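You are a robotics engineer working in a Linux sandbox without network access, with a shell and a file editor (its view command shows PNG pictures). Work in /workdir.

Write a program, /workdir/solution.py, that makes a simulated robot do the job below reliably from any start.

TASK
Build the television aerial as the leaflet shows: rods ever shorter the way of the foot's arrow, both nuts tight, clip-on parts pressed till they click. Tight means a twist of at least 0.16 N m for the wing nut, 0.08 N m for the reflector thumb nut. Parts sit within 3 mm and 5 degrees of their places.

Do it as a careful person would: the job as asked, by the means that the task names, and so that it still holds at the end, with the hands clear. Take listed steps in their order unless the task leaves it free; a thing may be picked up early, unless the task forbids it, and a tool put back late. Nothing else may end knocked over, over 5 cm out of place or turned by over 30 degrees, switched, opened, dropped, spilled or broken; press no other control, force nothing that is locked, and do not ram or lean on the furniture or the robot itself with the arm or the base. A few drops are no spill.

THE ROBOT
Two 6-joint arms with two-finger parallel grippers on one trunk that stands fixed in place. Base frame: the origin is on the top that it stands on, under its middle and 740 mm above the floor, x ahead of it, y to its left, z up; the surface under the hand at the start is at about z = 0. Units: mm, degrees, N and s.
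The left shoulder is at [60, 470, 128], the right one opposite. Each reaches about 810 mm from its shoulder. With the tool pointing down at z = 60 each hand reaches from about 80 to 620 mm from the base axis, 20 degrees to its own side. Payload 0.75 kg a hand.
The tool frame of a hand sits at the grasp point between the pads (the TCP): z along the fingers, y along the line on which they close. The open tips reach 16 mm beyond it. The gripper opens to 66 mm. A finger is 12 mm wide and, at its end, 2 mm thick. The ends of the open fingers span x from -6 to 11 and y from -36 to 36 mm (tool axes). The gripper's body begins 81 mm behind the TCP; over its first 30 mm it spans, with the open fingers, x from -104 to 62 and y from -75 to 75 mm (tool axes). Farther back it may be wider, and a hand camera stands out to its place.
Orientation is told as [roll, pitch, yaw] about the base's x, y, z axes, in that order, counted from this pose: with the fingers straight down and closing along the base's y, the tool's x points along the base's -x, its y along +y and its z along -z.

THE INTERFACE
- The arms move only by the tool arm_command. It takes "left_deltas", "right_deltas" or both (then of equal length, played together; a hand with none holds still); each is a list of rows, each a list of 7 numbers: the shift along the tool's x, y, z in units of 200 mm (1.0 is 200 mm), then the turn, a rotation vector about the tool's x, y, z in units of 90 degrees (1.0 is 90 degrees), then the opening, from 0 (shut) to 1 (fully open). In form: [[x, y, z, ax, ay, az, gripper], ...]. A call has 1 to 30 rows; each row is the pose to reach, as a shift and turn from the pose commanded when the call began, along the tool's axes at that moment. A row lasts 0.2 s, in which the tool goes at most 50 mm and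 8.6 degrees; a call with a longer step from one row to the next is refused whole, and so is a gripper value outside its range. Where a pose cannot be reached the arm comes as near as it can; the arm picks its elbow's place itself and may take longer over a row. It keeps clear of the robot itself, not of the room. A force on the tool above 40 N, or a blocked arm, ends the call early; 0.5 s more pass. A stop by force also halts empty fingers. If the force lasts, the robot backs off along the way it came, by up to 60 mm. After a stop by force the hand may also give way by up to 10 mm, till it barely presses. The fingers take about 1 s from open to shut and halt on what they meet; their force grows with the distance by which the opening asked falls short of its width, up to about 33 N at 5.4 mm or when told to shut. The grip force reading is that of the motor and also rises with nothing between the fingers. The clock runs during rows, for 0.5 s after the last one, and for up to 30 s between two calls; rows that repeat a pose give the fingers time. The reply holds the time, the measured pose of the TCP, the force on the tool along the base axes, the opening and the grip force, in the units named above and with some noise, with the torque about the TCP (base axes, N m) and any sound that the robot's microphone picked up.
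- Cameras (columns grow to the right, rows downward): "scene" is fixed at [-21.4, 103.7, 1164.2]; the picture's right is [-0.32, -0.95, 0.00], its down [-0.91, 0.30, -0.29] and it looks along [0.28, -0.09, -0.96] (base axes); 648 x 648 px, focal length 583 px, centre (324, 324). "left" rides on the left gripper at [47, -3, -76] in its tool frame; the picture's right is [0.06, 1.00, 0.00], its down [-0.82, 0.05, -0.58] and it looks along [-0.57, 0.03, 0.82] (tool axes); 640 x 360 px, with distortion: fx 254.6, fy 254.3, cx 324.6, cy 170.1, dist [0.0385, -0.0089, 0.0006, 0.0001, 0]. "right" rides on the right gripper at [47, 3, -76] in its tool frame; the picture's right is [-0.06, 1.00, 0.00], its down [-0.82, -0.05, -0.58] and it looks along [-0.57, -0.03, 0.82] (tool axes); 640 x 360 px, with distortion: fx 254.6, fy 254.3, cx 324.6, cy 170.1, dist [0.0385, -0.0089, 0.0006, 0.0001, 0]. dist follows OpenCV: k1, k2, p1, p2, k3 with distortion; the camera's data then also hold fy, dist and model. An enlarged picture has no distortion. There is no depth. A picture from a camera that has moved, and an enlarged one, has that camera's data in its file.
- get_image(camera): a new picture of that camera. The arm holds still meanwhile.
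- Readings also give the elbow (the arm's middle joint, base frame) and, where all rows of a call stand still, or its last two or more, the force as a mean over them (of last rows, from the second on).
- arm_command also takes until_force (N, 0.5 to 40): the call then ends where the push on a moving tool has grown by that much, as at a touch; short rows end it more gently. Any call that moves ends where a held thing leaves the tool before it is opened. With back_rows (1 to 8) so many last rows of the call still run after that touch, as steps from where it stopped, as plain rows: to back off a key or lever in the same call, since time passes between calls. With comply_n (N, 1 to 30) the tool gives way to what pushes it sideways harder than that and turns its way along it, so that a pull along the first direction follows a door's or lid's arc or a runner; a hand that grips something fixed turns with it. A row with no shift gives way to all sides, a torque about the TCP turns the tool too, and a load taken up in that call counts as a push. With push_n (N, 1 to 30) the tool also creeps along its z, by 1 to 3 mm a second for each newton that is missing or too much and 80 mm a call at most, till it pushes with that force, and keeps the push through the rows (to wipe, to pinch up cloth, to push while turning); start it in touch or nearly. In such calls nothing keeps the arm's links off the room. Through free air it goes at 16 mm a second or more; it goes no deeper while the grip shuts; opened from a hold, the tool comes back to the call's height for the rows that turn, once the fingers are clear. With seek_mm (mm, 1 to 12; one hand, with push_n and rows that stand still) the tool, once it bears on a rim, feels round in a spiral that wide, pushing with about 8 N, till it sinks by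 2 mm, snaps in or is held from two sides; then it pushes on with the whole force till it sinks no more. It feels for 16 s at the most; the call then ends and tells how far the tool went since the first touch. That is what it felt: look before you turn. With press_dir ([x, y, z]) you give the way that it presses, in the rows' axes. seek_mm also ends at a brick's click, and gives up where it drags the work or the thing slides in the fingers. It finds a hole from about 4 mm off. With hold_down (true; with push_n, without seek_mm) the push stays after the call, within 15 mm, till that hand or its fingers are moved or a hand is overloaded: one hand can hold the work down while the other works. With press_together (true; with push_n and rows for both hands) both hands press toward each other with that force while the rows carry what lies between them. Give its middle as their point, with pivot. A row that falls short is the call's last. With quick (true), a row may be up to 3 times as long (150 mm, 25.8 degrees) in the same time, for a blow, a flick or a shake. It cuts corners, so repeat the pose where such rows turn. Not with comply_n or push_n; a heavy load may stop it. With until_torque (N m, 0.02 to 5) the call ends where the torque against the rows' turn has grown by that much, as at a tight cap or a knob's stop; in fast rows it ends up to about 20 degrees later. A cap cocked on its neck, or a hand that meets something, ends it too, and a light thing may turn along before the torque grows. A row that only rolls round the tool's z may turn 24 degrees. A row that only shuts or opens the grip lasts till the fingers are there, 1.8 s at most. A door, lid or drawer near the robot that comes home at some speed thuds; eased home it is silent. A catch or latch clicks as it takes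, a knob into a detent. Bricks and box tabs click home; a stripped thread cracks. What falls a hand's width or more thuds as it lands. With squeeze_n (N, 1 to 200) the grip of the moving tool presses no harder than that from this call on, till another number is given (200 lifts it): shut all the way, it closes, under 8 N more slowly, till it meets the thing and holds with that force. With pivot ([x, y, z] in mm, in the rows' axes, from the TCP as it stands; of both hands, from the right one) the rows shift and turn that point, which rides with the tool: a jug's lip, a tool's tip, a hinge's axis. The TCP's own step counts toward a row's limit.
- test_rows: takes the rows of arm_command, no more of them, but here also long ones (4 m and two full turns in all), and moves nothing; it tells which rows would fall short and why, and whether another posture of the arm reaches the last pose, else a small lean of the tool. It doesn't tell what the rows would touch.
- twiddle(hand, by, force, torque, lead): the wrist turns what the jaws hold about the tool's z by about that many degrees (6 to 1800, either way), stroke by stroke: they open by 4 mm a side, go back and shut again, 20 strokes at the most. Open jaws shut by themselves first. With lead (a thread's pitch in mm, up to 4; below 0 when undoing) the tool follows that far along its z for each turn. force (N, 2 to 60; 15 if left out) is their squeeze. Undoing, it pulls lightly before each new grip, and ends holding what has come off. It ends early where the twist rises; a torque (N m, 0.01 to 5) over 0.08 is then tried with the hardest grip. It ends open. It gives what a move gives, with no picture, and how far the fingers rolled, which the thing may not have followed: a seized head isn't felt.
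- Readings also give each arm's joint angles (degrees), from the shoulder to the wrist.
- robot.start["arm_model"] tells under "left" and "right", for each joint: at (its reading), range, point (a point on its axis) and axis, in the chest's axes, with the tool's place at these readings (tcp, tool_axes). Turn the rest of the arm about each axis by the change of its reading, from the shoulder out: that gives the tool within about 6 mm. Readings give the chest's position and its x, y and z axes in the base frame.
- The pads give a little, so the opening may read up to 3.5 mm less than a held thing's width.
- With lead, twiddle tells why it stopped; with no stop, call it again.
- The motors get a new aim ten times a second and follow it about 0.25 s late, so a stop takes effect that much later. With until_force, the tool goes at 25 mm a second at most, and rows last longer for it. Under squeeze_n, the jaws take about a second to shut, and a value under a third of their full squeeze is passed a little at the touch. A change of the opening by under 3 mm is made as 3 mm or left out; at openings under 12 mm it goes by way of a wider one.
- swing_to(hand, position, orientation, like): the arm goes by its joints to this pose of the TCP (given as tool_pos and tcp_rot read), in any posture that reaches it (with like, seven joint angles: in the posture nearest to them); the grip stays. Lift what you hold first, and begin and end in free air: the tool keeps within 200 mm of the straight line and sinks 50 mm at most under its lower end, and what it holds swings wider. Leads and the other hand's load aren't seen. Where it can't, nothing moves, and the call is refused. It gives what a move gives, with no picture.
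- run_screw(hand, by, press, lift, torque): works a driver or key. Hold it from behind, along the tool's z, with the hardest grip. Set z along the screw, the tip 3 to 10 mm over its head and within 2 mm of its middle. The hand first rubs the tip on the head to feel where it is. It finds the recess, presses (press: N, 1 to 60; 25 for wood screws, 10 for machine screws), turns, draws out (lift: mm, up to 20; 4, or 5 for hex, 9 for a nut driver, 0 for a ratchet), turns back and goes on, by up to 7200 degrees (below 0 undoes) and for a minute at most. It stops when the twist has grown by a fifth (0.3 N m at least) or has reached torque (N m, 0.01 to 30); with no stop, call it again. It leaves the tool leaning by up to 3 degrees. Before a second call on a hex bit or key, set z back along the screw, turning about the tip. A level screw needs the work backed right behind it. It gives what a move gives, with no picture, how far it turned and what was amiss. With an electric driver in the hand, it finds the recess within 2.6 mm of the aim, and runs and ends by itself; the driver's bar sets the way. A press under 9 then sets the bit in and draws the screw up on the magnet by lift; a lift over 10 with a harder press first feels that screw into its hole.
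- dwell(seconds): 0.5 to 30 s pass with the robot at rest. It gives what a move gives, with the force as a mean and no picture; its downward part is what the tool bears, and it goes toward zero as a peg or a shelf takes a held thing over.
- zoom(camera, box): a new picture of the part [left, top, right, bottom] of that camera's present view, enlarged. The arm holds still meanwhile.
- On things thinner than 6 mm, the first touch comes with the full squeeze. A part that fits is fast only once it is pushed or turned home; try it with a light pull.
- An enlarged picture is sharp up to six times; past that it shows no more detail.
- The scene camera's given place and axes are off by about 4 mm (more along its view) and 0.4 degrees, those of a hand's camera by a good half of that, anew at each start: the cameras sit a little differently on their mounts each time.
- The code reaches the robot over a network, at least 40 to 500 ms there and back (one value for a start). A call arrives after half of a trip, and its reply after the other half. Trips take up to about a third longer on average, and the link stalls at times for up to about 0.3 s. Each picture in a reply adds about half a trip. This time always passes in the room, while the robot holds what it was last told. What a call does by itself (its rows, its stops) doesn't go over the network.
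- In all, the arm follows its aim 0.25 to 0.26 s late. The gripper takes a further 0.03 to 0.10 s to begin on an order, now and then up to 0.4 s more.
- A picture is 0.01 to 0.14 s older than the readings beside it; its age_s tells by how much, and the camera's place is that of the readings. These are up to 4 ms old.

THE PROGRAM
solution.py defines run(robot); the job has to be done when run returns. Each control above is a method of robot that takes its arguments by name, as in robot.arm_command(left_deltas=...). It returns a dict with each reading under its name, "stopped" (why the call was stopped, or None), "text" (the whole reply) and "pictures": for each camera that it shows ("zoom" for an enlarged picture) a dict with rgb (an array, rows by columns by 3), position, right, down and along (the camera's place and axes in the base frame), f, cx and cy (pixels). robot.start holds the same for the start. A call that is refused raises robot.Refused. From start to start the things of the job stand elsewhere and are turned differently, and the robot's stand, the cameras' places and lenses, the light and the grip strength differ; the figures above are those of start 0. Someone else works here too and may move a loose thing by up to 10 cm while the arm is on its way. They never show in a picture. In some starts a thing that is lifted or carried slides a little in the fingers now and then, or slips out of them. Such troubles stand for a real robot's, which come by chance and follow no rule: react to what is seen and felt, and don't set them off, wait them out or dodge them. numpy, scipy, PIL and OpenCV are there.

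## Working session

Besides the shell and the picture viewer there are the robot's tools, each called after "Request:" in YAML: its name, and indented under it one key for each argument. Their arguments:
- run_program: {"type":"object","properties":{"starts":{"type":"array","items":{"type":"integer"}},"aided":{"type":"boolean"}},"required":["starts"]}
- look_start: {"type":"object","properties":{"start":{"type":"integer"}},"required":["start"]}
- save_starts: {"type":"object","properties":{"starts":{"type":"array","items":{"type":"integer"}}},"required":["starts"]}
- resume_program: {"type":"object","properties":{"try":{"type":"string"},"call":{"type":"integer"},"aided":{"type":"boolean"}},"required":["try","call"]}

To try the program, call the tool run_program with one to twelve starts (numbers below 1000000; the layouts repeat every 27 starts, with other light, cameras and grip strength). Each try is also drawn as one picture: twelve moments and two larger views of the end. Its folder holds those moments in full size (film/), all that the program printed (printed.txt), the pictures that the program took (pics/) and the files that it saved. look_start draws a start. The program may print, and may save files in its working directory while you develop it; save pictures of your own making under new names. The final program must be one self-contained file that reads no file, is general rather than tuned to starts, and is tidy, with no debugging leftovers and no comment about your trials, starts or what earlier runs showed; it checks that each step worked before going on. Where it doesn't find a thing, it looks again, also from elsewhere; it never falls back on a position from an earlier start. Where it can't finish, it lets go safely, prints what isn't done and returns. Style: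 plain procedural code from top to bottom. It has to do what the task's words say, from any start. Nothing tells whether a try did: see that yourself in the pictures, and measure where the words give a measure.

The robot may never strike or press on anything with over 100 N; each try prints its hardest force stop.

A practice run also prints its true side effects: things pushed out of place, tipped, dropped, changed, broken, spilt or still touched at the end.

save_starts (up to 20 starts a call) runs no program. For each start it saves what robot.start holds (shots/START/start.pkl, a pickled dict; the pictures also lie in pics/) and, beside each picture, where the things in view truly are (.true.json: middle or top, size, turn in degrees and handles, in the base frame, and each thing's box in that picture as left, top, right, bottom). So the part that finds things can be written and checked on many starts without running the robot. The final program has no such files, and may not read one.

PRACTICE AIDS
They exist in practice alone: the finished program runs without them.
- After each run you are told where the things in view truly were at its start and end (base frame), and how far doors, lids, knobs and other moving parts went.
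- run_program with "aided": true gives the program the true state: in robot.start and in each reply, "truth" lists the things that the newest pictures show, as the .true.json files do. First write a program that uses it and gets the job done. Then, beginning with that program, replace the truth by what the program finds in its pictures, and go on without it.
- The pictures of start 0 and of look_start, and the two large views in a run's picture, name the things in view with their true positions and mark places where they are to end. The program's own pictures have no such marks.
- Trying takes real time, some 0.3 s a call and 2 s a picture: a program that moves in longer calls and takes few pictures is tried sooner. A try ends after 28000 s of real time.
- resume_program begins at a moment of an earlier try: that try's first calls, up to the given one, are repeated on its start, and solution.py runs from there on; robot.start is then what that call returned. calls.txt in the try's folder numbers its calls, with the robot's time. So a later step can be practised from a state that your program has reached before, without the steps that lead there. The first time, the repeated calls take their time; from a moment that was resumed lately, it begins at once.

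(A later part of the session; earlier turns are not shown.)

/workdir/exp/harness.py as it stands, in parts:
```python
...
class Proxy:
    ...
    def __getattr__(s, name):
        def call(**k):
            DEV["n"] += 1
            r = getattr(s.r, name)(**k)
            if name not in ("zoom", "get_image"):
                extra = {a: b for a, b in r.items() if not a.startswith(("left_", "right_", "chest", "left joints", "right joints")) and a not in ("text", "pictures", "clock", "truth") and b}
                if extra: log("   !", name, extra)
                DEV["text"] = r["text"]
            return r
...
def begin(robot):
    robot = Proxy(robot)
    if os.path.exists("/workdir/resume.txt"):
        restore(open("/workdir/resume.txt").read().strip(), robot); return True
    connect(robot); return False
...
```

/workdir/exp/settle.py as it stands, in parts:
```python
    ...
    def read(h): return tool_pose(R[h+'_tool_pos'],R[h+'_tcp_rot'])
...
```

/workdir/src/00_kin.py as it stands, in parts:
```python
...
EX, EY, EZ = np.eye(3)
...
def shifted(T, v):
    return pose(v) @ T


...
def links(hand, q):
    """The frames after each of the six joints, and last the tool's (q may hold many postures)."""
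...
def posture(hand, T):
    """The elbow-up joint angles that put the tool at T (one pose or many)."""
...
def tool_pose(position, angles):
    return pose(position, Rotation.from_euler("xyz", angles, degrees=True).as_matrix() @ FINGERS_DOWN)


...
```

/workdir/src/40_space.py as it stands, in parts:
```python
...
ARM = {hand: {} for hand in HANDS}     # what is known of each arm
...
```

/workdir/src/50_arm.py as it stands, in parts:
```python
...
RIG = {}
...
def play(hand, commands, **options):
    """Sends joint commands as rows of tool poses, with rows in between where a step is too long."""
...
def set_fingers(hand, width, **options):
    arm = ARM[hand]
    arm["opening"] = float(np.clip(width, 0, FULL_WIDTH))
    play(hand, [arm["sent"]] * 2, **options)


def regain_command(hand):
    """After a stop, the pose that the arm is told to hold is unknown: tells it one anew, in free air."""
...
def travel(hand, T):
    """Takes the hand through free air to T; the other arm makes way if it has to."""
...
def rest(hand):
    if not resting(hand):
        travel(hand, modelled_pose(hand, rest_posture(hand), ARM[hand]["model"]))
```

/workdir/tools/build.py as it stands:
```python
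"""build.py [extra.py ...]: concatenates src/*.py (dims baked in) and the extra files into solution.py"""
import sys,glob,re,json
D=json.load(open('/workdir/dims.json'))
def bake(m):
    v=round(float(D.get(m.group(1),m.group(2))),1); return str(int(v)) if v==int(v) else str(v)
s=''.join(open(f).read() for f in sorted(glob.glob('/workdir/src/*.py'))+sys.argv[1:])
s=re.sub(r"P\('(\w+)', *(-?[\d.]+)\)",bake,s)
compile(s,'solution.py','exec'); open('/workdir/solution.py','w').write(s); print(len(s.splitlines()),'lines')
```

```bash
cd /workdir; cat src/70_find.py src/75_survey.py
```

```text
# ---------------------------------------------------------------- finding things whose place is not known
# A colour is a range of log(red / green), log(blue / green) and log brightness, in the light that makes the mat MAT.

MAT = np.array([-0.33, -0.14, 0.0], np.float32)
COLOURS = {"metal": ((-0.15, 0.05), (-0.12, 0.05), (-0.25, 2)), "grey": ((-0.08, 0.02), (-0.04, 0.04), (-0.15, 0.9)),
           "white": ((-0.08, 0.05), (-0.1, 0.03), (0.2, 2)), "black": ((-0.12, 0.05), (-0.06, 0.06), (-3, -0.35)),
           "dark": ((-0.1, 0.05), (-0.05, 0.08), (-3, -0.1)), "red": ((0.6, 2), (-0.25, 0.05), (-0.8, 0.4)),
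           "orange": ((0.35, 0.8), (-1.1, -0.45), (-0.5, 0.5)), "yellow": ((0, 0.2), (-2, -0.8), (-0.35, 0.7)),
           "green": ((-1.1, -0.5), (-0.8, -0.35), (-0.7, 0.3)), "blue": ((-0.7, -0.25), (0.38, 0.9), (-0.7, 0.3)),
           "brass": ((-0.05, 0.3), (-1.1, -0.58), (-0.8, 0.3)), "board": ((-0.5, -0.3), (-0.55, -0.32), (-0.8, -0.2)),
           "mat": ((-0.4, -0.26), (-0.18, -0.1), (-0.35, 0.3)), "wood": ((0.05, 0.25), (-0.42, -0.22), (-0.5, 0.4)),
           "mixed": ((-0.5, 0.7), (-1, 0.1), (-2, 0.3))}
LABELS = {colour: i + 1 for i, colour in enumerate(COLOURS)}
LIGHT = {}   # camera -> how it shows the mat

UPRIGHT, UPTURNED, ON_SIDE, ON_END = np.eye(3), rot(EX, 180), rot(EX, 90), rot(EY, 90)
# For each part, in the order of the search: the colour and the point to look for, and the ways in which it may lie,
# each with the turn about the vertical after which it looks the same again.
LOOKS = {"foot": ("black", (0, 0, 30), [(rot(EZ, yaw), 90) for yaw in (0, 90, 180, 270)]),
         "dipole": ("black", (0, 0, 12), [(UPRIGHT, 180), (UPTURNED, 180)]),
         "reflector": ("black", (-15, 0, 0), [(UPRIGHT, 360), (ON_END.T, 360), (rot(EY, 115), 360)]),
         "lid": ("grey", (0, 0, 0), [(UPRIGHT, 180), (UPTURNED, 180)]),
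         "boom": ("metal", (0, 0, -7.5), [(UPRIGHT, 180)]),
         "mast": ("metal", (0, 0, 50), [(ON_SIDE, 360), (UPRIGHT, 180)]),
         **{colour: (colour, (0, 0, 2), [(UPRIGHT, 180), (ON_END, 360), (rot(EY, 120), 360), (UPTURNED, 180)]) for colour in RODS},
         "balun": ("board", (0, 0, 2), [(UPRIGHT, 180), (rot(EX, 120), 360), (rot(EY, 116), 360)]),
         "clamp": ("metal", (0, 0, 0), [(UPRIGHT, 180), (UPTURNED, 180), (ON_SIDE, 360), (ON_END, 360)]),
         "wing nut": ("metal", (0, 0, 7), [(ON_SIDE, 360), (UPRIGHT, 180), (UPTURNED, 180)]),
         "thumb nut": ("brass", (0, 0, 8), [(UPRIGHT, 1), (UPTURNED, 1), (ON_SIDE, 360)]),
         "cap": ("red", (0, 0, 8), [(UPRIGHT, 1), (UPTURNED, 1), (ON_SIDE, 360)])}
PLATES = ("mat", "dark", "wood")   # colours of faces on which things may lie


def tints(image):
    red, green, blue = np.moveaxis(np.log(image + 12), -1, 0)
    return np.stack([red - green, blue - green, np.log(image.mean(-1) + 12)], -1)


def likeness(tint, colour):
    low, high = np.array(COLOURS[colour], np.float32).T
    beyond = np.maximum(np.maximum(low - tint, tint - high), 0) / np.array([0.07, 0.07, 0.18], np.float32)
    return 1 / (1 + np.sum(beyond * beyond, -1)) ** 1.5


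def paint(view, bodies, skip=()):
    """A picture of the bodies in which each pixel holds the label of its colour."""
    canvas, back = np.zeros(view["size"][::-1], np.uint8), inv(view["camera"]["T"])
    for body in bodies:
        for solid in sorted(body["shape"]["solids"], key=lambda s: -s["size"]):
            corners = apply(back @ body["T"], solid["corners"])
            if corners[:, 2].max() > 20 and solid["colour"] not in skip:
                corners[:, 2] = np.maximum(corners[:, 2], 5)
                hull = cv2.convexHull(np.int32(16 * np.clip(project(view, corners), -2e4, 2e4)))
                cv2.fillConvexPoly(canvas, hull, LABELS[solid["colour"]], shift=4)
    return canvas


def light_of(view):
    """How the view shows the mat; where too little of it is in sight, as that camera last did."""
    name, tint = view["camera"].get("hand", "scene"), tints(view["image"][::5, ::5])
    if "board" in WORLD:
        mat = paint(view, [*WORLD.values(), *blind(view)])[::5, ::5] == LABELS["mat"]
        if mat.sum() > 400:
            LIGHT[name] = np.median(tint[mat], 0)
    green = tint[..., 0] + tint[..., 1]
    return LIGHT.get(name, np.median(tint[green <= np.percentile(green, 20)], 0))


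def free_pixels(level, known):
    return level["clear"] & (cv2.dilate(paint(level, known, PLATES), np.ones((3, 3))) == 0)


def level_view(view, low, high, scale, known=()):
    """The view as from the same eye looking straight down, of the bench from low to high at scale pixels a mm."""
    eye, down = view["camera"]["T"][:3, 3], UPTURNED
    out = {"camera": {"T": pose(eye, down)}, "f": scale * (eye[2] - 12), "faint": view["faint"], "scale": scale,
           "centre": scale * np.array([eye[0] - low[0], high[1] - eye[1]]),
           "size": np.int32(scale * np.subtract(high, low)[:2])}
    lenses = [np.array([[v["f"], 0, v["centre"][0]], [0, v["f"], v["centre"][1]], [0, 0, 1]]) for v in (view, out)]
    warp, size = lenses[1] @ down.T @ view["camera"]["T"][:3, :3] @ np.linalg.inv(lenses[0]), out["size"].tolist()
    if "light" not in view:
        view["light"] = light_of(view)
        view["clear"] = cv2.erode(np.uint8((paint(view, blind(view)) == 0) & view["image"].any(2)), np.ones((9, 9)))
    out["image"] = cv2.warpPerspective(view["image"], warp, size, borderMode=cv2.BORDER_REPLICATE)
    out["clear"] = cv2.warpPerspective(view["clear"], warp, size) > 0
    out["free"] = free_pixels(out, known)
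    out["tint"] = tints(out["image"]) - view["light"] + MAT
    coarse = cv2.resize(np.uint8(np.clip(128 + 80 * out["tint"], 0, 255)), None, fx=0.33 / scale, fy=0.33 / scale)
    ground = (np.float32(cv2.resize(cv2.medianBlur(coarse, 27), size)) - 128) / 80
    out["odd"] = np.minimum(np.linalg.norm((out["tint"] - ground) * np.float32([5, 5, 3]), axis=2), 1)
    return out


def support_height(points):
    """The height of the bench, a board or the foot's plate under each of the points."""
    height = np.zeros(len(points))
    for name in ("board", "tray", "foot"):
        if name in WORLD:
            plate = WORLD[name]["shape"]["solids"][0]["corners"].max(0)
            inside = np.all(np.abs(apply(inv(WORLD[name]["T"]), points)[:, :2]) < plate[:2], 1)
            height[inside] = WORLD[name]["T"][2, 3] + plate[2]
    return height


def laid_down(T, shape, eye):
    """The pose moved along the line of sight till the shape rests on what is under it."""
    points = apply(T, shape["probes"])
    ray = eye - apply(T, shape["centre"])
    ground = support_height(points)
    rise = np.max(ground - points[:, 2]) if np.mean(ground > ground.min()) > 0.25 else ground.min() - points[:, 2].min()
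    return shifted(T, ray / ray[2] * rise)


def slide(level, shape, T, reach, near=None):
    """Slides the shape over the level view by up to reach mm; gives the best score and pose.

    With near (a pixel), only what lies round that counts."""
    body, reach = body_at(T, shape), int(reach * level["scale"])
    if ("maps", id(shape)) not in level:
        wanted = {solid["colour"] for solid in shape["solids"]}
        colours = [np.where(level["free"], likeness(level["tint"], c), np.float32(0.25)) if c in wanted else None for c in COLOURS]
        level["maps", id(shape)] = np.where(level["free"], edge_maps(level, 1), np.float32(0.25)), colours
    edges, colours = level["maps", id(shape)]
    _, pixels, normals, _ = outline(level, body, most=150 if near is None else 500, border=-reach)
    labels = paint(dict(level, f=level["f"] / 2, centre=level["centre"] / 2, size=level["size"] // 2), [body])
    inside = cv2.findNonZero(labels)
    inside = np.zeros((0, 2), int) if inside is None else inside.reshape(-1, 2)
    if near is not None:
        keep = np.flatnonzero(np.linalg.norm(pixels - near, axis=1) < 36 * level["scale"])
        pixels, normals = pixels[keep[::1 + len(keep) // 70]], normals[keep[::1 + len(keep) // 70]]
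        inside = inside[np.linalg.norm(2 * inside - near, axis=1) < 36 * level["scale"]]
    if len(pixels) < 8 or not len(inside):
        return 0, T
    found = labels[inside[:, 1], inside[:, 0]]
    groups = [inside[found == label] for label in np.unique(found)]
    inside = np.vstack([g[np.linspace(0, len(g) - 1, 6 + 30 * len(g) // len(inside)).astype(int)] for g in groups])
    scores = (0.6 * slide_scores(edges, directions(normals), pixels, reach, level["size"])
              + 0.4 * slide_scores(colours, labels[inside[:, 1], inside[:, 0]] - 1, 2 * inside, reach, level["size"]))
    v, u = np.unravel_index(np.argmax(scores), scores.shape)
    mm = (level["camera"]["T"][2, 3] - middle(body)[2]) / level["f"]
    return scores[v, u], shifted(T, mm * np.array([u - reach, reach - v, 0]))


def best_slide(level, shape, poses, reach, near=None):
    return max((slide(level, shape, T, reach, near) for T in poses), key=lambda result: result[0])


def turns_about(T, point, angles):
    return [pose(point, rot(EZ, angle)) @ pose(-point) @ T for angle in angles]


def whole_boom(level, T):
    """From a pose that lies somewhere along the boom, the one that has both ends right."""
    for _ in range(2):
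        T = best_slide(level, SHAPES["boom"], [T @ pose(EX * x) for x in range(-200, 201, 20)], 11)[1]
        score, T = best_slide(level, SHAPES["boom"], turns_about(T, T[:3, 3], np.arange(-3, 4) * 0.4), 4)
    return score, T


def guesses(view, name, spot, known, reach=10):
    """The likeliest poses, with scores, of the part whose marked point shows near this spot of the bench."""
    _, anchor, rests = LOOKS[name]
    shape, eye = SHAPES[name], view["camera"]["T"][:3, 3]
    large, half = shape["radius"] > 40, (2 if name == "boom" else 1.2) * shape["radius"] + reach + 35
    level = level_view(view, spot - half, spot + half, 1.0 if large else 1.5, known)
    near, found = project(level, apply(inv(level["camera"]["T"]), spot)) if large else None, []
    for rest, period in rests:
        starts = turns_about(pose(spot - rest @ anchor, rest), spot, range(0, period, 15))
        tries = [slide(level, shape, laid_down(T, shape, eye), reach, near) for T in starts]
        scores = np.array([score for score, _ in tries])
        peaks = np.flatnonzero((scores >= np.roll(scores, 1)) & (scores >= np.roll(scores, -1)) & (scores > 0.36))
        for score, T in (tries[i] for i in peaks[np.argsort(-scores[peaks])][:2]):
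            for step in (4, 1.3) if large else (5,):
                score, T = best_slide(level, shape, turns_about(T, apply(T, anchor), np.arange(-2, 3) * step), 5)
            found.append((score, T))
    if name == "boom" and found:
        return [whole_boom(level, max(found, key=lambda f: f[0])[1])]
    if name == "mast":
        found = [best_slide(level, shape, [T @ pose(EZ * z) for z in (-30, -15, 0, 15, 30)], 8) if T[2, 2] < 0.5 else (score, T)
                 for score, T in found + [(0, T @ pose(EZ * 100, UPTURNED)) for _, T in found]]
    return found


def seeds(level, name, count):
    """The spots of the bench that stand out most in the colour and size of the part, and by how much."""
    colour, scale = LOOKS[name][0], level["scale"]
    size = np.linalg.norm(np.ptp(np.vstack([s["corners"] for s in SHAPES[name]["solids"] if s["colour"] == colour]), axis=0))
    like = cv2.GaussianBlur(likeness(level["tint"], colour) * level["odd"] * level["free"], (0, 0), 2 * scale)
    _, patches, boxes, centres = cv2.connectedComponentsWithStats(np.uint8(like > 0.25))
    fitting = np.exp(-0.4 * np.abs(np.log(np.hypot(boxes[:, 2], boxes[:, 3]) / (scale * size)))) * (np.arange(len(boxes)) > 0)
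    strength = cv2.GaussianBlur(like, (0, 0), 4.5 * scale) * np.float32(fitting)[patches]
    rows, columns = np.nonzero(patches)
    strength[rows, columns] *= 1 - 0.3 * np.tanh(np.hypot(*((columns, rows) - centres[patches[rows, columns]].T)) / (scale * size))
    strength[paint(level, [WORLD[n] for n in ("tray", "foot") if n in WORLD and n != name]) > 0] *= 0.4
    out = []
    while len(out) < count and strength.max() > 0.05:
        v, u = np.unravel_index(np.argmax(strength), strength.shape)
        out.append((strength[v, u], level["camera"]["T"][:3, 3] * [1, 1, 0] + [*((u, v) - level["centre"]) * [1, -1] / scale, 12]))
        strength[patches == patches[v, u]] *= 0.6
        cv2.circle(strength, (int(u), int(v)), int(22 * scale), 0, -1)
    return out


def rest_tie(body):
    """A loose part lies on what is under it, about as flat as it does now; at a board's edge that is less sure."""
    up, points = np.abs(body["T"][2, :3]), apply(body["T"], body["shape"]["probes"])
    edge = np.ptp(support_height(points + 4 * np.sign(points - middle(body)))) > 1
    return tie(None, body, 6 - (2 if edge else 5) * up ** 8, 12 if edge else 4 + 6 * up)


def best_views(views, body, known):
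    """The views, one a camera and three at most, that show the body best."""
    if len(views) == 1:
        return views
    worth, chosen = [], {}
    for view in views:
        local = apply(inv(view["camera"]["T"]), middle(body))
        off = np.abs(project(view, local) - view["size"] / 2) - view["size"] / 2
        near = local[2] > 20 and off.max() * local[2] < body["shape"]["radius"] * view["f"]
        points = apply(body["T"], body["shape"]["probes"][::1 + len(body["shape"]["probes"]) // 40])
        pixels = project(view, apply(inv(view["camera"]["T"]), points))
        inside = points[np.all((pixels > 0) & (pixels < view["size"]), 1) & near]
        shown = in_sight(view["camera"]["T"][:3, 3], inside, [*known, *blind(view)]).sum() if len(inside) else 0
        worth.append(shown / len(points) * min(view["f"] / np.linalg.norm(local), 3))
    for i in np.argsort(worth)[::-1]:
        if worth[i] > 0.5 * max(worth):
            chosen.setdefault(id(views[i]["camera"]), views[i])
    return list(chosen.values())[:3]


def best_twin(views, body, known):
    """The boom either way round and on any face: the pose whose pegs, hole and stud the views bear out."""
    def evidence(T):
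        twin = body_at(T, body["shape"])
        total = 0.0
        for view in views:
            index, pixels, normals, _ = outline(view, twin, known, 4000)
            small = np.abs(body["shape"]["points"][index, 1]) < 4
            small &= np.abs(body["shape"]["points"][index, 0]) < 206
            if small.any():
                offsets, strength = edges_across(view, pixels[small], normals[small], 3)
                total += np.sum((strength * np.exp(-0.5 * (offsets / 1.5) ** 2)).max(1) - 0.12)
        return total

    return max((body["T"] @ pose(-7.5 * EZ, rot(EZ, yaw) @ rot(EX, roll)) @ pose(7.5 * EZ)
                for yaw in (0, 180) for roll in (0, 90, 180, 270)), key=evidence)


def colour_score(view, name, body, known):
    """How well the colours in and round the body's outline agree with it, and which share of it is in sight."""
    low = middle(body) - 1.3 * body["shape"]["radius"] - 35
    level = level_view(view, low, 2 * middle(body) - low, 1.0 if body["shape"]["radius"] > 40 else 1.5, known)
    labels, own = paint(level, [body]), LOOKS[name][0]
    likes = {colour: likeness(level["tint"][where], colour) for colour, label in LABELS.items()
             if (where := (labels == label) & level["free"]).any()}
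    if own not in likes:
        return 0.0, 0.0
    ring = (cv2.dilate(labels, np.ones((11, 11))) > 0) & (cv2.dilate(labels, np.ones((5, 5))) == 0) & level["free"]
    spill = np.sum(likeness(level["tint"][ring], own) * level["odd"][ring]) / (1 + ring.sum())
    return (likes[own].mean() + np.concatenate([*likes.values()]).mean()) / 2 - spill, level["free"][labels > 0].mean()


def judge(views, name, T, known):
    """The part fitted to the views from this pose on, with how well its edges and colours agree with them."""
    body, eye = body_at(T, SHAPES[name], edges=0.0, colour=0.0, shown=0.0, seen=0), views[0]["camera"]["T"][:3, 3]
    body["T"] = laid_down(T, body["shape"], eye)
    views = best_views(views, body, known)
    if not views:
        return body
    fit(views, [body], [body], [rest_tie(body)], known, search=5 * (len(views) > 1), rounds=(9, 6))
    if name == "boom":
        body["T"] = best_twin(views, body, known)
    _, matches = fit(views, [body], [body], [rest_tie(body)], known, rounds=(4, 3), most=1500)
    if len(views) == 1:
        body["T"] = laid_down(body["T"], body["shape"], eye)
    if body["seen"] > 25:
        colours, shares = np.array([colour_score(view, name, body, known) for view in views]).T
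        body.update(edges=np.concatenate([m["weight"] for m in matches]).mean(), shown=shares.max(),
                    colour=np.average(colours, weights=shares + 1e-6))
    return body


def recognise(views, name, spots, known, reach=10, also=()):
    """The best fit of the part near any of the spots, each of which goes with a view; or None."""
    found = sorted((g for view, spot in spots for g in guesses(view, name, spot, known, reach)), key=lambda g: -g[0])
    poses = [*also] + [T for score, T in found[:6] if score > max(0.4, found[0][0] - 0.15)]
    bodies = [judge(views, name, T, known) for T in poses]
    for body in bodies:
        rivals = max(b["seen"] for b in bodies if np.linalg.norm(middle(b) - middle(body)) < 20 + 0.5 * b["shape"]["radius"])
        body["score"] = body["edges"] + 0.5 * body["colour"]
        body["rank"] = body["score"] + 0.2 * body["shown"] - 0.6 * (body["edges"] - 0.3) * (1 - body["seen"] / max(rivals, 1))
    return max(bodies, key=lambda body: body["rank"], default=None)


def find_fixtures(view):
    """Finds the kit's board, the tray of leads and the leaflet, and corrects the fixed camera's pose by the board."""
    level = level_view(view, (-150, -1150), (850, 900), 0.4)
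    score, T = best_slide(level, SHAPES["board"], [pose((340, 0, 0), rot(EZ, yaw)) for yaw in range(-100, -79, 2)], 330)
    board = WORLD["board"] = body_at(T, SHAPES["board"])
    fit([view], [board], [board, SCENE], [tie(None, SCENE, 5, 0.5), tie(None, board, (9, 9, 0.01), (0.01, 0.01, 2))],
        rounds=(14, 8, 4), most=600)
    if board["matched"] < 0.4:
        raise Trouble("the kit's board is not in sight")
    del view["light"]
    whole = dict(make_view(SCENE["picture"], SCENE), blind=RIG["arms at start"])
    level = level_view(whole, (-150, -1150), (1250, 900), 0.4)
    for name, places in (("tray", [(580, 0, 0)]), ("leaflet", [(x, 185, 0) for x in range(-160, 161, 40)])):
        T = best_slide(level, SHAPES[name], [board["T"] @ pose(place) for place in places], 30)[1]
        body = WORLD[name] = body_at(T, SHAPES[name])
        fit([view, whole], [body], [body], [tie(None, body, (20, 20, 0.01), (0.01, 0.01, 3))], search=15)


# ---------------------------------------------------------------- the survey: what lies where, and how the arms truly stand

REJECTED = []   # (name, place) of what looked like a part from afar, but was none


def look_for(views, names):
    """Searches the views for the parts; those found go into the world. A view tells the "area" that it shows."""
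    levels = [(view, level_view(view, *view["area"], 1.0 if view["camera"] is SCENE else 0.7)) for view in views if "area" in view]
    for name in names:
        known, spots, chosen = [body for other, body in WORLD.items() if other != name], [], []
        for view, level in levels:
            spots += [(strength, view, spot) for strength, spot in seeds(dict(level, free=free_pixels(level, known)), name, 4)]
        for _, view, spot in sorted(spots, key=lambda s: -s[0]):
            if (sum(np.linalg.norm(spot - other) < 20 for _, other in chosen) < 2
                    and not any(name == other and np.linalg.norm((spot - place)[:2]) < 25 for other, place in REJECTED)):
                chosen.append((view, spot))
        for batch in (chosen[:2], chosen[2:4], chosen[4:8]):
            body = recognise(views, name, batch, known)
            if body and body["shown"] > 0.45 and body["score"] > max(0.86, WORLD.get(name, {}).get("score", 0)):
                WORLD[name] = body
                if body["score"] > 1.05:
                    break
    if "foot" in names and "foot" in WORLD:
        T = WORLD["foot"]["T"]
        WORLD["foot"]["T"] = pose([*T[:2, 3], 8], frame(T[:3, 3], T[:3, 1], EZ)[:3, :3])


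def missing():
    return [name for name in LOOKS if name not in WORLD]


def register(view, degrees):
    """Finds the pose of a hand's camera, which may be off by so many degrees, from the known things."""
    camera, bodies, results = view["camera"], standing(), []
    start = camera["T"]
    for roll in range(-degrees, degrees + 1, 2):
        camera["T"] = start @ pose(R=rot(EZ, roll))
        outlines = [outline(view, body, bodies, 60) for body in bodies]
        pixels, normals = (np.vstack([o[k] for o in outlines]) for k in (1, 2))
        if len(pixels) < 30:
            continue
        right, down = np.degrees(best_shift(view, pixels, normals, (0.03 + 0.024 * degrees) * view["f"]) / (1.15 * view["f"]))
        camera["T"] = camera["T"] @ pose(R=rot(EY, -right) @ rot(EX, down))
        fit([view], bodies, [camera], [tie(None, camera, 2 + 2 * degrees, 1 + degrees / 2)], rounds=(14, 10, 6, 3), most=80)
        results.append((sum(b["matched"] * b["seen"] for b in bodies) / (30 + sum(b["seen"] for b in bodies)), camera["T"]))
    share, camera["T"] = max(results, key=lambda result: result[0], default=(0, start))
    return share > 0.45


def mount_from(view):
    """Where the camera sits on its hand, going by the fingertips in its view."""
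    arm, camera = ARM[view["camera"]["hand"]], view["camera"]
    tool = {"T": camera["T"] @ inv(arm["mount"])}
    tips = finger_bodies(tool["T"], arm["width"], FINGERTIPS)
    ties = [tie(None, tool, 3, 0.3)] + [tie(tool, tip, (0.01, 0.05, 0.01), 0.01) for tip in tips]
    fit([dict(view, blind=())], tips, [tool] + tips, ties, rounds=(22, 12, 6, 3))
    return inv(tool["T"]) @ camera["T"]


def fit_model(hand):
    """Fits the arm's errors to the camera poses that have been measured."""
    arm = ARM[hand]
    qs = np.array([camera["q"] for camera in arm["samples"]])
    seen = np.array([inv(camera["T"]) for camera in arm["samples"]])
    slack = np.diag([0.7] * 3 + [np.radians(0.12)] * 3) ** 2
    weights = np.array([np.linalg.inv(np.linalg.cholesky(camera["doubt"] + slack)) for camera in arm["samples"]])

    def misfit(scaled):
        errors = seen @ modelled_pose(hand, qs, scaled * MODEL_SPREAD) @ arm["mount"]
        errors = np.hstack([errors[:, :3, 3], Rotation.from_matrix(errors[:, :3, :3]).as_rotvec()])
        return np.r_[np.einsum("nij,nj->ni", weights, errors).ravel(), scaled]

    arm["model"] = least_squares(misfit, arm["model"] / MODEL_SPREAD, loss="soft_l1", f_scale=2.0).x * MODEL_SPREAD
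    update_pose(hand)


def adjust_all(views):
    """Fits all cameras and all things to all the views at once, and the arms to the cameras."""
    cameras = list({id(view["camera"]): view["camera"] for view in views if view["camera"] is not SCENE}.values())
    bodies = standing()
    ties = [tie(None, camera, 8, 2) for camera in cameras] + [tie(None, SCENE, 5, 0.5)]
    for name, body in WORLD.items():
        flat = {"board": (0.01, 0.01), "tray": (3, 1), "leaflet": (5, 1), "foot": (3, 1)}.get(name)
        ties.append(tie(None, body, (flat[0], flat[0], 0.02), (0.02, 0.02, flat[1])) if flat else rest_tie(body))
    information, _ = fit(views, bodies, cameras + [SCENE] + bodies, ties, rounds=(7, 3), most=150)
    doubts = np.linalg.inv(information)
    for i, camera in enumerate(cameras):
        camera["doubt"] = doubts[6 * i:6 * i + 6, 6 * i:6 * i + 6]
    for hand in {camera["hand"] for camera in cameras}:
        fit_model(hand)


def complete(views):
    """Brings all views into agreement, drops what they do not bear out and looks for what is missing."""
    adjust_all(views)
    for name in LOOKS:
        if name in WORLD and WORLD[name]["matched"] < 0.62:
            del WORLD[name]
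    if missing():
        look_for(views, missing())
    adjust_all(views)


def learn_from(view):
    """Uses a hand's wide view to know the arm better. Tells whether it was of use."""
    camera = view["camera"]
    arm = ARM[camera["hand"]]
    if not (len(arm["samples"]) > 1 and register(view, 2) or register(view, 4 if len(arm["samples"]) > 2 else 8)):
        return False
    camera["doubt"] = np.diag([1.5] * 3 + [np.radians(0.3)] * 3) ** 2
    arm["samples"].append(camera)
    fit_model(camera["hand"])
    return True


def scan_aims(hand):
    """Spots spread over the hand's half of the bench, first those with most known things round them."""
    board, s = WORLD["board"]["T"][:3, 3], -SIDE[hand]
    aims = [np.array([x, y, 10.0]) for x, y in ((board[0] + 25, board[1] + 70 * s), (board[0] + 50, board[1] + 300 * s),
                                                (board[0] + 40, board[1] + 430 * s), (190, 300 * s), (200, 60 * s))]
    return sorted(aims, key=lambda aim: -min(3, sum(np.linalg.norm(middle(b) - aim) < 170 for b in standing("board"))))


def survey():
    """Finds the things on the bench and calibrates both arms."""
    picture = RIG["robot"].start["pictures"]["scene"]
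    SCENE.update(picture=picture, T=camera_pose(picture))
    for hand in HANDS:
        rest(hand)
    views = [dict(scene_view(), area=(BENCH.min(0), BENCH.max(0)))]
    find_fixtures(views[0])
    look_for(views, missing())
    for hand in HANDS:
        mounts = []
        for aim in scan_aims(hand):
            if go_and_look(hand, aim):
                camera = hand_camera(hand)
                wide, close = hand_view(camera), dict(hand_view(camera, aim, 260), area=(aim - 230, aim + 230))
                mounts.append(mount_from(close))
                ARM[hand]["mount"] = mounts[np.argmin([sum(gap(a, b)[0] for b in mounts) for a in mounts])]
                wide["blind"] = close["blind"] = blind_spots(camera)
                if learn_from(wide):
                    views += [wide, close]
        rest(hand)
        if len(ARM[hand]["samples"]) < 3:
            raise Trouble(f"the {hand} camera does not see enough of the bench")
    complete(views)
```

```bash
cd /workdir; cat exp/t2.py; ls runs; ls runs/013_start0 | head -80; ls start0/pics; cat start0/pics/*true* 2>/dev/null | head -c 3000
```

```text
def run(robot):
    begin(robot); hand='left'; arm=ARM[hand]; D=[]
    regain_command('right'); rest('right')
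    def go(tag,cmd,rows=2):
        play(hand,[cmd]*rows); r=RIG['reply']; D.append((tag,cmd.copy(),arm['q'].copy(),arm['force'].copy(),arm['torque'].copy(),r['clock'],r['left_joint angles']))
    T=tool_pose((235,100,90),(0,0,-90)); travel(hand,T); set_fingers(hand,0); base=arm['sent'].copy()
    for size in (0.001,0.05,0.3,2):
        for i in range(14): go(f'z{size}',posture(hand,shifted(links(hand,base)[-1],EZ*size*(i%2))))
    for i in range(14): go('roll',base+[0,0,0,0,0,3*(i%2)])
    T=links(hand,base)[-1]
    try:
        for i in range(70):
            T=shifted(T,-EZ*(4 if arm['T'][2,3]>36 else 2.5)); go('down',posture(hand,T))
            if arm['force'][2]>24: break
        c=arm['sent'].copy()
        for j in (0,3,4,5):
            for s in (0.5,1,0.5,0,-0.5,-1,-0.5,0):
                d=np.zeros(6); d[j]=s*(1,0,0,3,1,3)[j]; go(f'j{j}',c+d)
        for i in range(12):
            T=shifted(T,EZ*5); go('up',posture(hand,T))
    except Trouble as e: print(e)
    pickle.dump(D,open('d.pkl','wb'))
    print(DEV['text'])
002_start1
003_start1
004_start0
004_start1
004_start2
004_start3
005_start1
006_start1
007_start1
007_start2
008_start1
009_start1
010_start9
011_start11
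011_start14
011_start16
011_start2
011_start5
011_start9
012_start11
012_start14
012_start16
012_start2
012_start7
012_start9
013_start0
013_start1
014_start0
015_start0
calls.txt
ck_boom.pkl
ck_mast.pkl
ck_over_boom.pkl
ck_over_mast.pkl
ck_survey.pkl
film
film.png
log.txt
o0051.jpg
o0056.jpg
o0067.jpg
o0076.jpg
o0091.jpg
o0105.jpg
o0112.jpg
o0118.jpg
o0150.jpg
o0157.jpg
o0170.jpg
o0178.jpg
o0193.jpg
o0208.jpg
o0223.jpg
o0238.jpg
o0253.jpg
o0270.jpg
o0276.jpg
o0280.jpg
o0284.jpg
pics
printed.txt
solution.py
000_left.json
000_left.png
000_right.json
000_right.png
000_scene.json
000_scene.png
```

View /workdir/runs/013_start0/film.png

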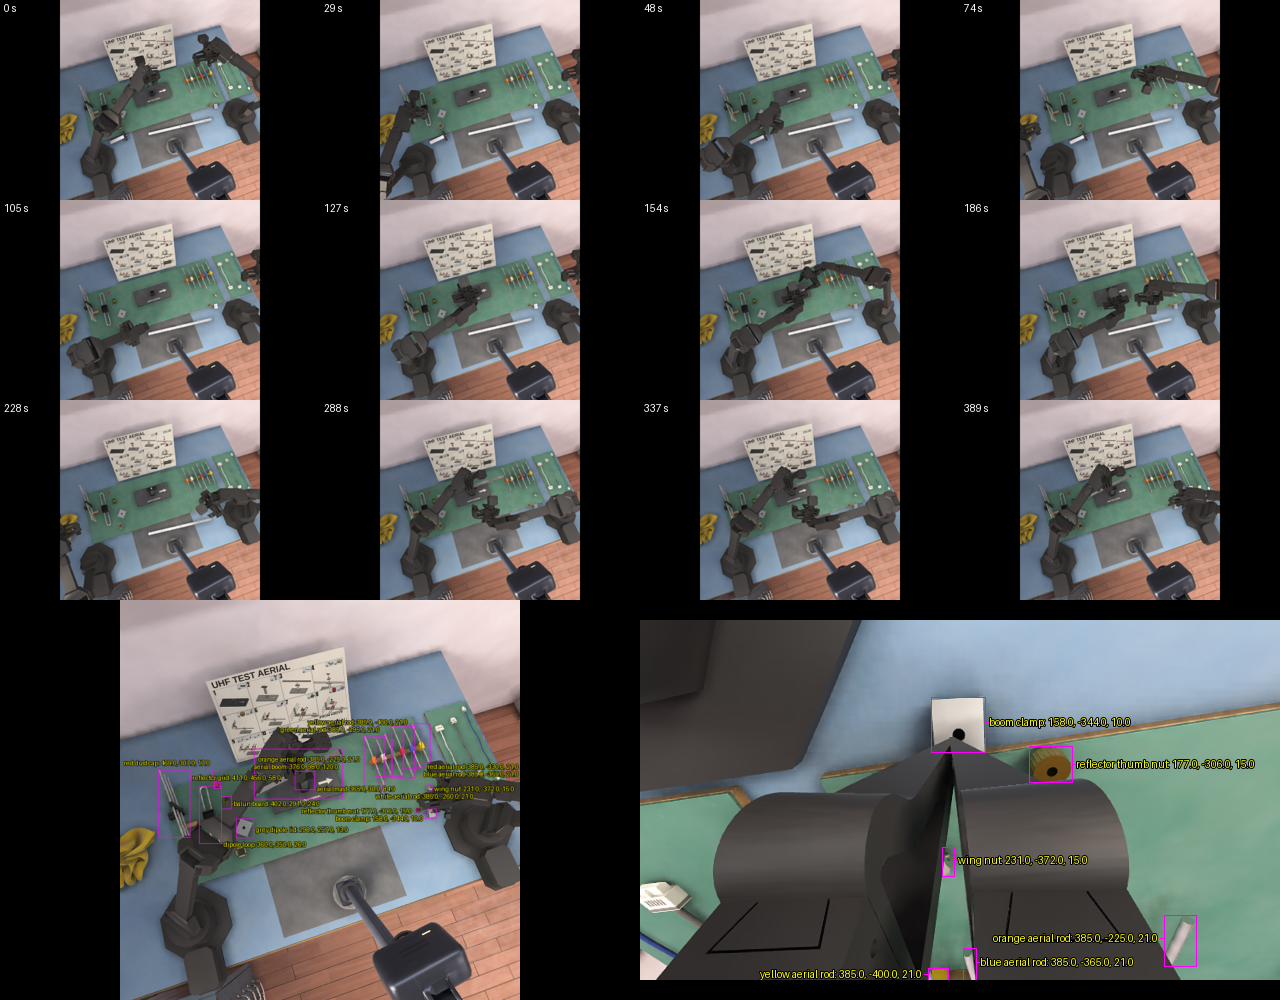

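```bash
cd /workdir; cut -c1-220 runs/013_start0/log.txt | sed -n 1,140p; cat runs/013_start0/printed.txt | tail -40 | cut -c1-300
```

```text
[0] > travel left T[215.2 491.8 243.9]
[2]    ! arm_command {"left joints allow a turn about the tool's z of": [170.0, -170.0]}
[3]    ! arm_command {"left joints allow a turn about the tool's z of": [170.0, -170.0]}
[3] > travel right T[ 215.2 -491.8  243.9]
[5]    ! arm_command {"right joints allow a turn about the tool's z of": [170.0, -170.0]}
[14] > travel left T[297.4 364.5 163.6]
[15]    ! arm_command {"left joints allow a turn about the tool's z of": [170.0, -170.0]}
[17] > travel left T[303.7 397.5 163. ]
[18]    ! arm_command {"left joints allow a turn about the tool's z of": [230.0, -110.0]}
[20] > travel left T[151.  146.3 163. ]
[21]    ! arm_command {"left joints allow a turn about the tool's z of": [180.0, -160.0]}
[23] > travel left T[289.9 165.  162.4]
[24]    ! arm_command {"left joints allow a turn about the tool's z of": [180.0, -160.0]}
[26] > travel left T[164.8 243.7 181. ]
[27]    ! arm_command {"left joints allow a turn about the tool's z of": [210.0, -130.0]}
[29] > travel left T[218.  496.8 245.3]
[30]    ! arm_command {"left joints allow a turn about the tool's z of": [170.0, -170.0]}
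[30] > travel right T[ 315.9 -331.8  162.7]
[31]    ! arm_command {"right joints allow a turn about the tool's z of": [190.0, -160.0]}
[33] > travel right T[ 288.3 -370.4  162. ]
[34]    ! arm_command {"right joints allow a turn about the tool's z of": [130.0, -210.0]}
[36] > travel right T[ 207.6 -354.5  180.6]
[37]    ! arm_command {"right joints allow a turn about the tool's z of": [220.0, -130.0]}
[39] > travel right T[ 377.1 -135.1  161.2]
[40]    ! arm_command {"right joints allow a turn about the tool's z of": [290.0, -60.0]}
[42] > travel right T[ 272.7 -121.5  162.1]
[43]    ! arm_command {"right joints allow a turn about the tool's z of": [290.0, -50.0]}
[45] > travel right T[ 211.7 -484.5  243.9]
[46]    ! arm_command {"right joints allow a turn about the tool's z of": [200.0, -140.0]}
[47]    ! arm_command {"right joints allow a turn about the tool's z of": [170.0, -170.0]}
[47] checkpoint survey
[47] []
[47] > inspect mast
[47] > travel left T[146.3 377.1 159.8]
[48]    ! arm_command {"left joints allow a turn about the tool's z of": [150.0, -200.0]}
[51]   observe left d[-0.18 -0.71 -0.97]/0.5 board:0.68x1033 dipole:0.80x10 lid:0.95x284 boom:0.99x241 mast:0.89x1279 moved [ 1.35 -0.39 -2.44]/5.4
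[51] < inspect True
[51] > plan mast [2] True [23]
[51] < plan leg(mast,left,w20,room 6,legs 1)
[51] > pick_up leg(mast,left,w20,room 6,legs 1)
[51] > set_fingers left 66.0
[52]    ! arm_command {"left joints allow a turn about the tool's z of": [150.0, -200.0]}
[52] > travel left T[149.9 278.9  53.9]
[53]    ! arm_command {"left joints allow a turn about the tool's z of": [170.0, -170.0]}
[56]   observe left d[-0.38 -1.44 -0.41]/0.3 board:0.85x479 dipole:0.65x712 mast:0.87x1500 moved [-0.62  0.3   2.39]/0.9
[56] > set_fingers left 32
[57]    ! arm_command {"left joints allow a turn about the tool's z of": [170.0, -170.0]}
[58]    ! arm_command {"left joints allow a turn about the tool's z of": [170.0, -170.0]}
[58]   settle True 1 calls, miss [-0.52  0.45 -1.41] 0.2 bias [-0.21  0.47  0.32 -0.1   0.03 -0.15] F [-1.3  0.1  1.7]
[59]    ! arm_command {"left joints allow a turn about the tool's z of": [170.0, -170.0]}
[60]    ! arm_command {"left joints allow a turn about the tool's z of": [170.0, -170.0]}
[61]    ! arm_command {"left joints allow a turn about the tool's z of": [170.0, -170.0]}
[62]    ! arm_command {"left joints allow a turn about the tool's z of": [170.0, -170.0]}
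[63]    ! arm_command {"left joints allow a turn about the tool's z of": [170.0, -170.0]}
[63]   settle False 5 calls, miss [-1.12 -0.49  1.34] 0.2 bias [ 1.06 -0.43  0.1   0.35  0.84  0.37] F [-7.8 -0.2 32.4]
[63] > set_fingers left 0
[64]    ! arm_command {"left joints allow a turn about the tool's z of": [170.0, -170.0]}
[65]    ! arm_command {"left joints allow a turn about the tool's z of": [170.0, -170.0]}
[67]   observe left d[0.2  0.36 0.01]/0.1 board:0.86x109 dipole:0.70x269 reflector:1.00x44 mast:0.95x224 
[67]      grip [-2.6   0.33 -0.26] [-0.21 -1.06 -0.18] width 18.9
[67] > travel left T[358.9  29.3 129. ]
[68]    ! arm_command {"left joints allow a turn about the tool's z of": [250.0, -90.0]}
[69]    ! arm_command {"left joints allow a turn about the tool's z of": [270.0, -80.0]}
[69] > station right [365.86  29.53  48.21] [2] [3]
[69] > set_fingers right 66.0
[70]    ! arm_command {"right joints allow a turn about the tool's z of": [170.0, -170.0]}
[70] > travel right T[384.6 -52.1  79. ]
[71]    ! arm_command {"right joints allow a turn about the tool's z of": [280.0, -70.0]}
[72]    ! arm_command {"right joints allow a turn about the tool's z of": [280.0, -70.0]}
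[72] > line_up left 180 31.5
[76]   observe left d[ 0.51 -2.05 -0.28]/0.4 right d[-1.   -0.4  -1.75]/0.2 board:0.73x1176 leaflet:0.84x763 foot:0.83x1299 dipole:0.64x809 reflector:0.83x808 lid:0.96x500 boom:0.96x261 balun:0.79x670 cap:0.90x107 mast:0
[76]      grip [-2.02  0.04 -0.6 ] [ 0.14 -0.08  0.21] width 18.9
[76]   offset mast [ 4.02 -5.97 27.33] [ 1.13 -1.41  0.16]
[77]    ! arm_command {"left joints allow a turn about the tool's z of": [270.0, -70.0]}
[78]    ! arm_command {"left joints allow a turn about the tool's z of": [270.0, -70.0]}
[79]    ! arm_command {"left joints allow a turn about the tool's z of": [270.0, -70.0]}
[80]    ! arm_command {"left joints allow a turn about the tool's z of": [270.0, -70.0]}
[81]    ! arm_command {"left joints allow a turn about the tool's z of": [270.0, -70.0]}
[82]    ! arm_command {"left joints allow a turn about the tool's z of": [270.0, -70.0]}
[83]    ! arm_command {"left joints allow a turn about the tool's z of": [270.0, -70.0]}
[84]    ! arm_command {"left joints allow a turn about the tool's z of": [270.0, -70.0]}
[85]    ! arm_command {"left joints allow a turn about the tool's z of": [270.0, -70.0]}
[86]    ! arm_command {"left joints allow a turn about the tool's z of": [270.0, -70.0]}
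[87]    ! arm_command {"left joints allow a turn about the tool's z of": [270.0, -70.0]}
[87]   settle False 11 calls, miss [-1.44 -0.27 -0.41] 0.2 bias [-0.14  0.72  1.09  0.14 -0.21  0.12] F [0.3 0.5 0.5]
[91]   observe left d[ 0.03  1.82 -0.51]/0.2 right d[-0.15 -0.66 -0.34]/0.1 board:0.79x1158 leaflet:0.85x748 foot:0.79x1303 dipole:0.65x899 reflector:0.91x869 lid:0.97x226 boom:0.94x257 balun:0.75x682 cap:0.69x134 mast:0
[91]      grip [-1.55  0.04 -0.92] [ 0.23 -0.14  0.2 ] width 18.9
[91]   offset mast [ 0.18  1.42 30.41] [-0.02  0.17 -0.23]
[92]    ! arm_command {"left joints allow a turn about the tool's z of": [270.0, -70.0]}
[93]    ! arm_command {"left joints allow a turn about the tool's z of": [270.0, -70.0]}
[94]    ! arm_command {"left joints allow a turn about the tool's z of": [270.0, -70.0]}
[95]    ! arm_command {"left joints allow a turn about the tool's z of": [270.0, -70.0]}
[96]    ! arm_command {"left joints allow a turn about the tool's z of": [270.0, -70.0]}
[97]    ! arm_command {"left joints allow a turn about the tool's z of": [270.0, -70.0]}
[98]    ! arm_command {"left joints allow a turn about the tool's z of": [270.0, -70.0]}
[99]    ! arm_command {"left joints allow a turn about the tool's z of": [270.0, -70.0]}
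[100]    ! arm_command {"left joints allow a turn about the tool's z of": [270.0, -70.0]}
[101]    ! arm_command {"left joints allow a turn about the tool's z of": [270.0, -70.0]}
[101]   settle True 10 calls, miss [ 0.12  0.31 -0.28] 0.2 bias [ 0.16  1.43  0.31  0.49  0.01 -0.3 ] F [ 0.6 -3.1 -0.5]
[105]   observe left d[0.4  0.21 0.46]/0.2 right d[ 0.97 -0.52 -0.04]/0.3 board:0.73x1160 leaflet:0.85x750 foot:0.76x1366 dipole:0.68x895 reflector:0.86x855 lid:0.95x268 boom:0.98x247 balun:0.79x676 cap:0.60x121 mast:0.9
[105]      grip [-1.84  0.07 -0.71] [ 0.18 -0.08  0.18] width 18.9
[105]   offset mast [ 0.46 -0.1  31.75] [0.35 0.08 0.11]
[105] checkpoint over_mast
[106]    ! arm_command {"left joints allow a turn about the tool's z of": [270.0, -70.0]}
[106]   offset mast [ 0.77 -0.07 28.78] [0.05 0.48 0.12]
[106]    q-sent [-0.26 -1.16 -0.04  0.24 -0.05 -0.07] F [-0.5 -0.8  1.7] M [0.03 0.02 0.11] w 18.9
[107]    ! arm_command {"left joints allow a turn about the tool's z of": [280.0, -70.0]}
[107]   offset mast [-0.22 -0.34  5.4 ] [-0.5   0.63  0.1 ]
[107]    q-sent [-0.05 -1.25  0.01 -0.36  0.15  0.45] F [-0.5 -1.8  1.4] M [0.04 0.01 0.14] w 18.9
[108]    ! arm_command {"left joints allow a turn about the tool's z of": [280.0, -70.0]}
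[108]   offset mast [-0.51 -0.47  2.48] [-0.48  0.56 -0.14]
[108]    q-sent [-0.08 -1.37 -0.03 -0.3   0.08  0.08] F [-1.4 -0.2  4.4] M [0.1  0.15 0.13] w 18.9
[112]   observe left d[-0.15  0.63  0.96]/0.6 right d[-0.12  0.35 -0.64]/0.4 board:0.62x1160 leaflet:0.90x524 foot:0.81x1931 dipole:0.68x886 reflector:0.83x852 lid:0.96x258 boom:0.89x247 balun:0.85x446 cap:0.85x107 mast:
[112]      grip [-2.05  0.09 -0.67] [ 0.12 -0.35  0.05] width 18.9
[112]   offset mast [-0.34 -0.43  3.49] [-0.23  0.84 -0.3 ]
[112] > let_go left 6
[112] > set_fingers left 32
[113]    ! arm_command {"left joints allow a turn about the tool's z of": [280.0, -70.0]}
[114]    ! arm_command {"left joints allow a turn about the tool's z of": [280.0, -70.0]}
[118]   observe left d[-0.29 -0.12 -0.25]/0.2 right d[-0.39 -0.35  0.41]/0.2 board:0.52x1149 leaflet:0.92x529 foot:0.83x1919 dipole:0.70x890 reflector:0.88x858 lid:0.96x262 boom:0.91x247 balun:0.81x448 cap:0.70x263 mast:
[118]   offset mast [-0.02  0.03  3.37] [ 0.73 -0.03 -0.29]
[118] checkpoint mast
[118] > inspect boom
[118] > travel right T[ 199.1 -103.7  145.5]
[119]    ! arm_command {"right joints allow a turn about the tool's z of": [280.0, -60.0]}
[120]    ! arm_command {"right joints allow a turn about the tool's z of": [280.0, -60.0]}
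[125] < inspect False
[125] > inspect boom
[125] > set_fingers left 66.0
[126]    ! arm_command {"left joints allow a turn about the tool's z of": [280.0, -70.0]}
[126] > travel left T[104.1   7.2 183.6]
[126] > travel right T[ 212.5 -486.4  245.4]
[127]    ! arm_command {"right joints allow a turn about the tool's z of": [200.0, -140.0]}
[128]    ! arm_command {"right joints allow a turn about the tool's z of": [170.0, -170.0]}
[129]    ! arm_command {"left joints allow a turn about the tool's z of": [280.0, -60.0]}
[134] < inspect False
[134] > search boom
[134] > travel left T[218.3 496.6 244.8]
[135]    ! arm_command {"left joints allow a turn about the tool's z of": [170.0, -170.0]}
[144] > inspect boom
Traceback (most recent call last):
  File "solution.py", line 2040, in run
    if name not in FITTED: simple(name)
                           ~~~~~~^^^^^^
  File "solution.py", line 2022, in simple
    pick_up(leg)
    ~~~~~~~^^^^^
  File "solution.py", line 1979, in g
    try: r = f(*a, **k)
             ~^^^^^^^^^
  File "solution.py", line 1872, in pick_up
    check_grip(hand)
    ~~~~~~~~~~^^^^^^
  File "solution.py", line 1850, in check_grip
    raise Trouble(f"the {arm['held']} is not in the fingers")
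<run_path>.Trouble: the clamp is not in the fingers
calls 298 cpu 57
```

```bash
cd /workdir; python - <<'E'
import re
s=open('exp/harness.py').read()
s=s.replace('"left joints", "right joints"','"left joints", "right joints"')
print('joints' in s)
E
cat > exp/t3.py <<'E'
def run(robot):
    begin(robot); hand='left'; arm=ARM[hand]; D=[]
    regain_command('right'); rest('right')
    def go(tag,cmds):
        play(hand,cmds); r=RIG['reply']; D.append((tag,cmds[-1].copy(),arm['q'].copy(),arm['force'].copy(),arm['torque'].copy(),r['clock']))
    T=tool_pose((300,60,140),(0,0,-90)); travel(hand,T); set_fingers(hand,0); base=arm['sent'].copy()
    for size in (0.3,0.45,0.6,0.8,0.95,1.2,1.6,2.2):
        for i in range(12): go(f'z{size}',[posture(hand,shifted(links(hand,base)[-1],EZ*size*(i%2)))]*2)
    for size in (0.1,0.25,0.45,0.9):
        for i in range(12): go(f'roll{size}',[base+[0,0,0,0,0,size*(i%2)]]*2)
    # staircases of small calls on single joints
    for j,step in ((4,0.07),(3,0.07),(0,0.03),(2,0.03)):
        c=base.copy(); go('reset',[c]*2)
        for s in [1]*14+[-1]*22+[1]*8:
            c=c.copy(); c[j]+=s*step; go(f'stair{j}',[c]*2)
    # decaying dither
    amp=np.array([0.35,1.0,0.7,0.35,0.5,0.4])
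    for i in range(12):
        go('away',[base+np.array([1,-2,2,1,1,1])*(-1)**i]*2)
        go('dither',[base+amp*(1-k/10)*(-1)**k for k in range(10) for _ in range(2)]+[base]*3)
    pickle.dump(D,open('d.pkl','wb'))
E
python tools/build.py exp/harness.py exp/t3.py
```

```text
True
2035 lines
```

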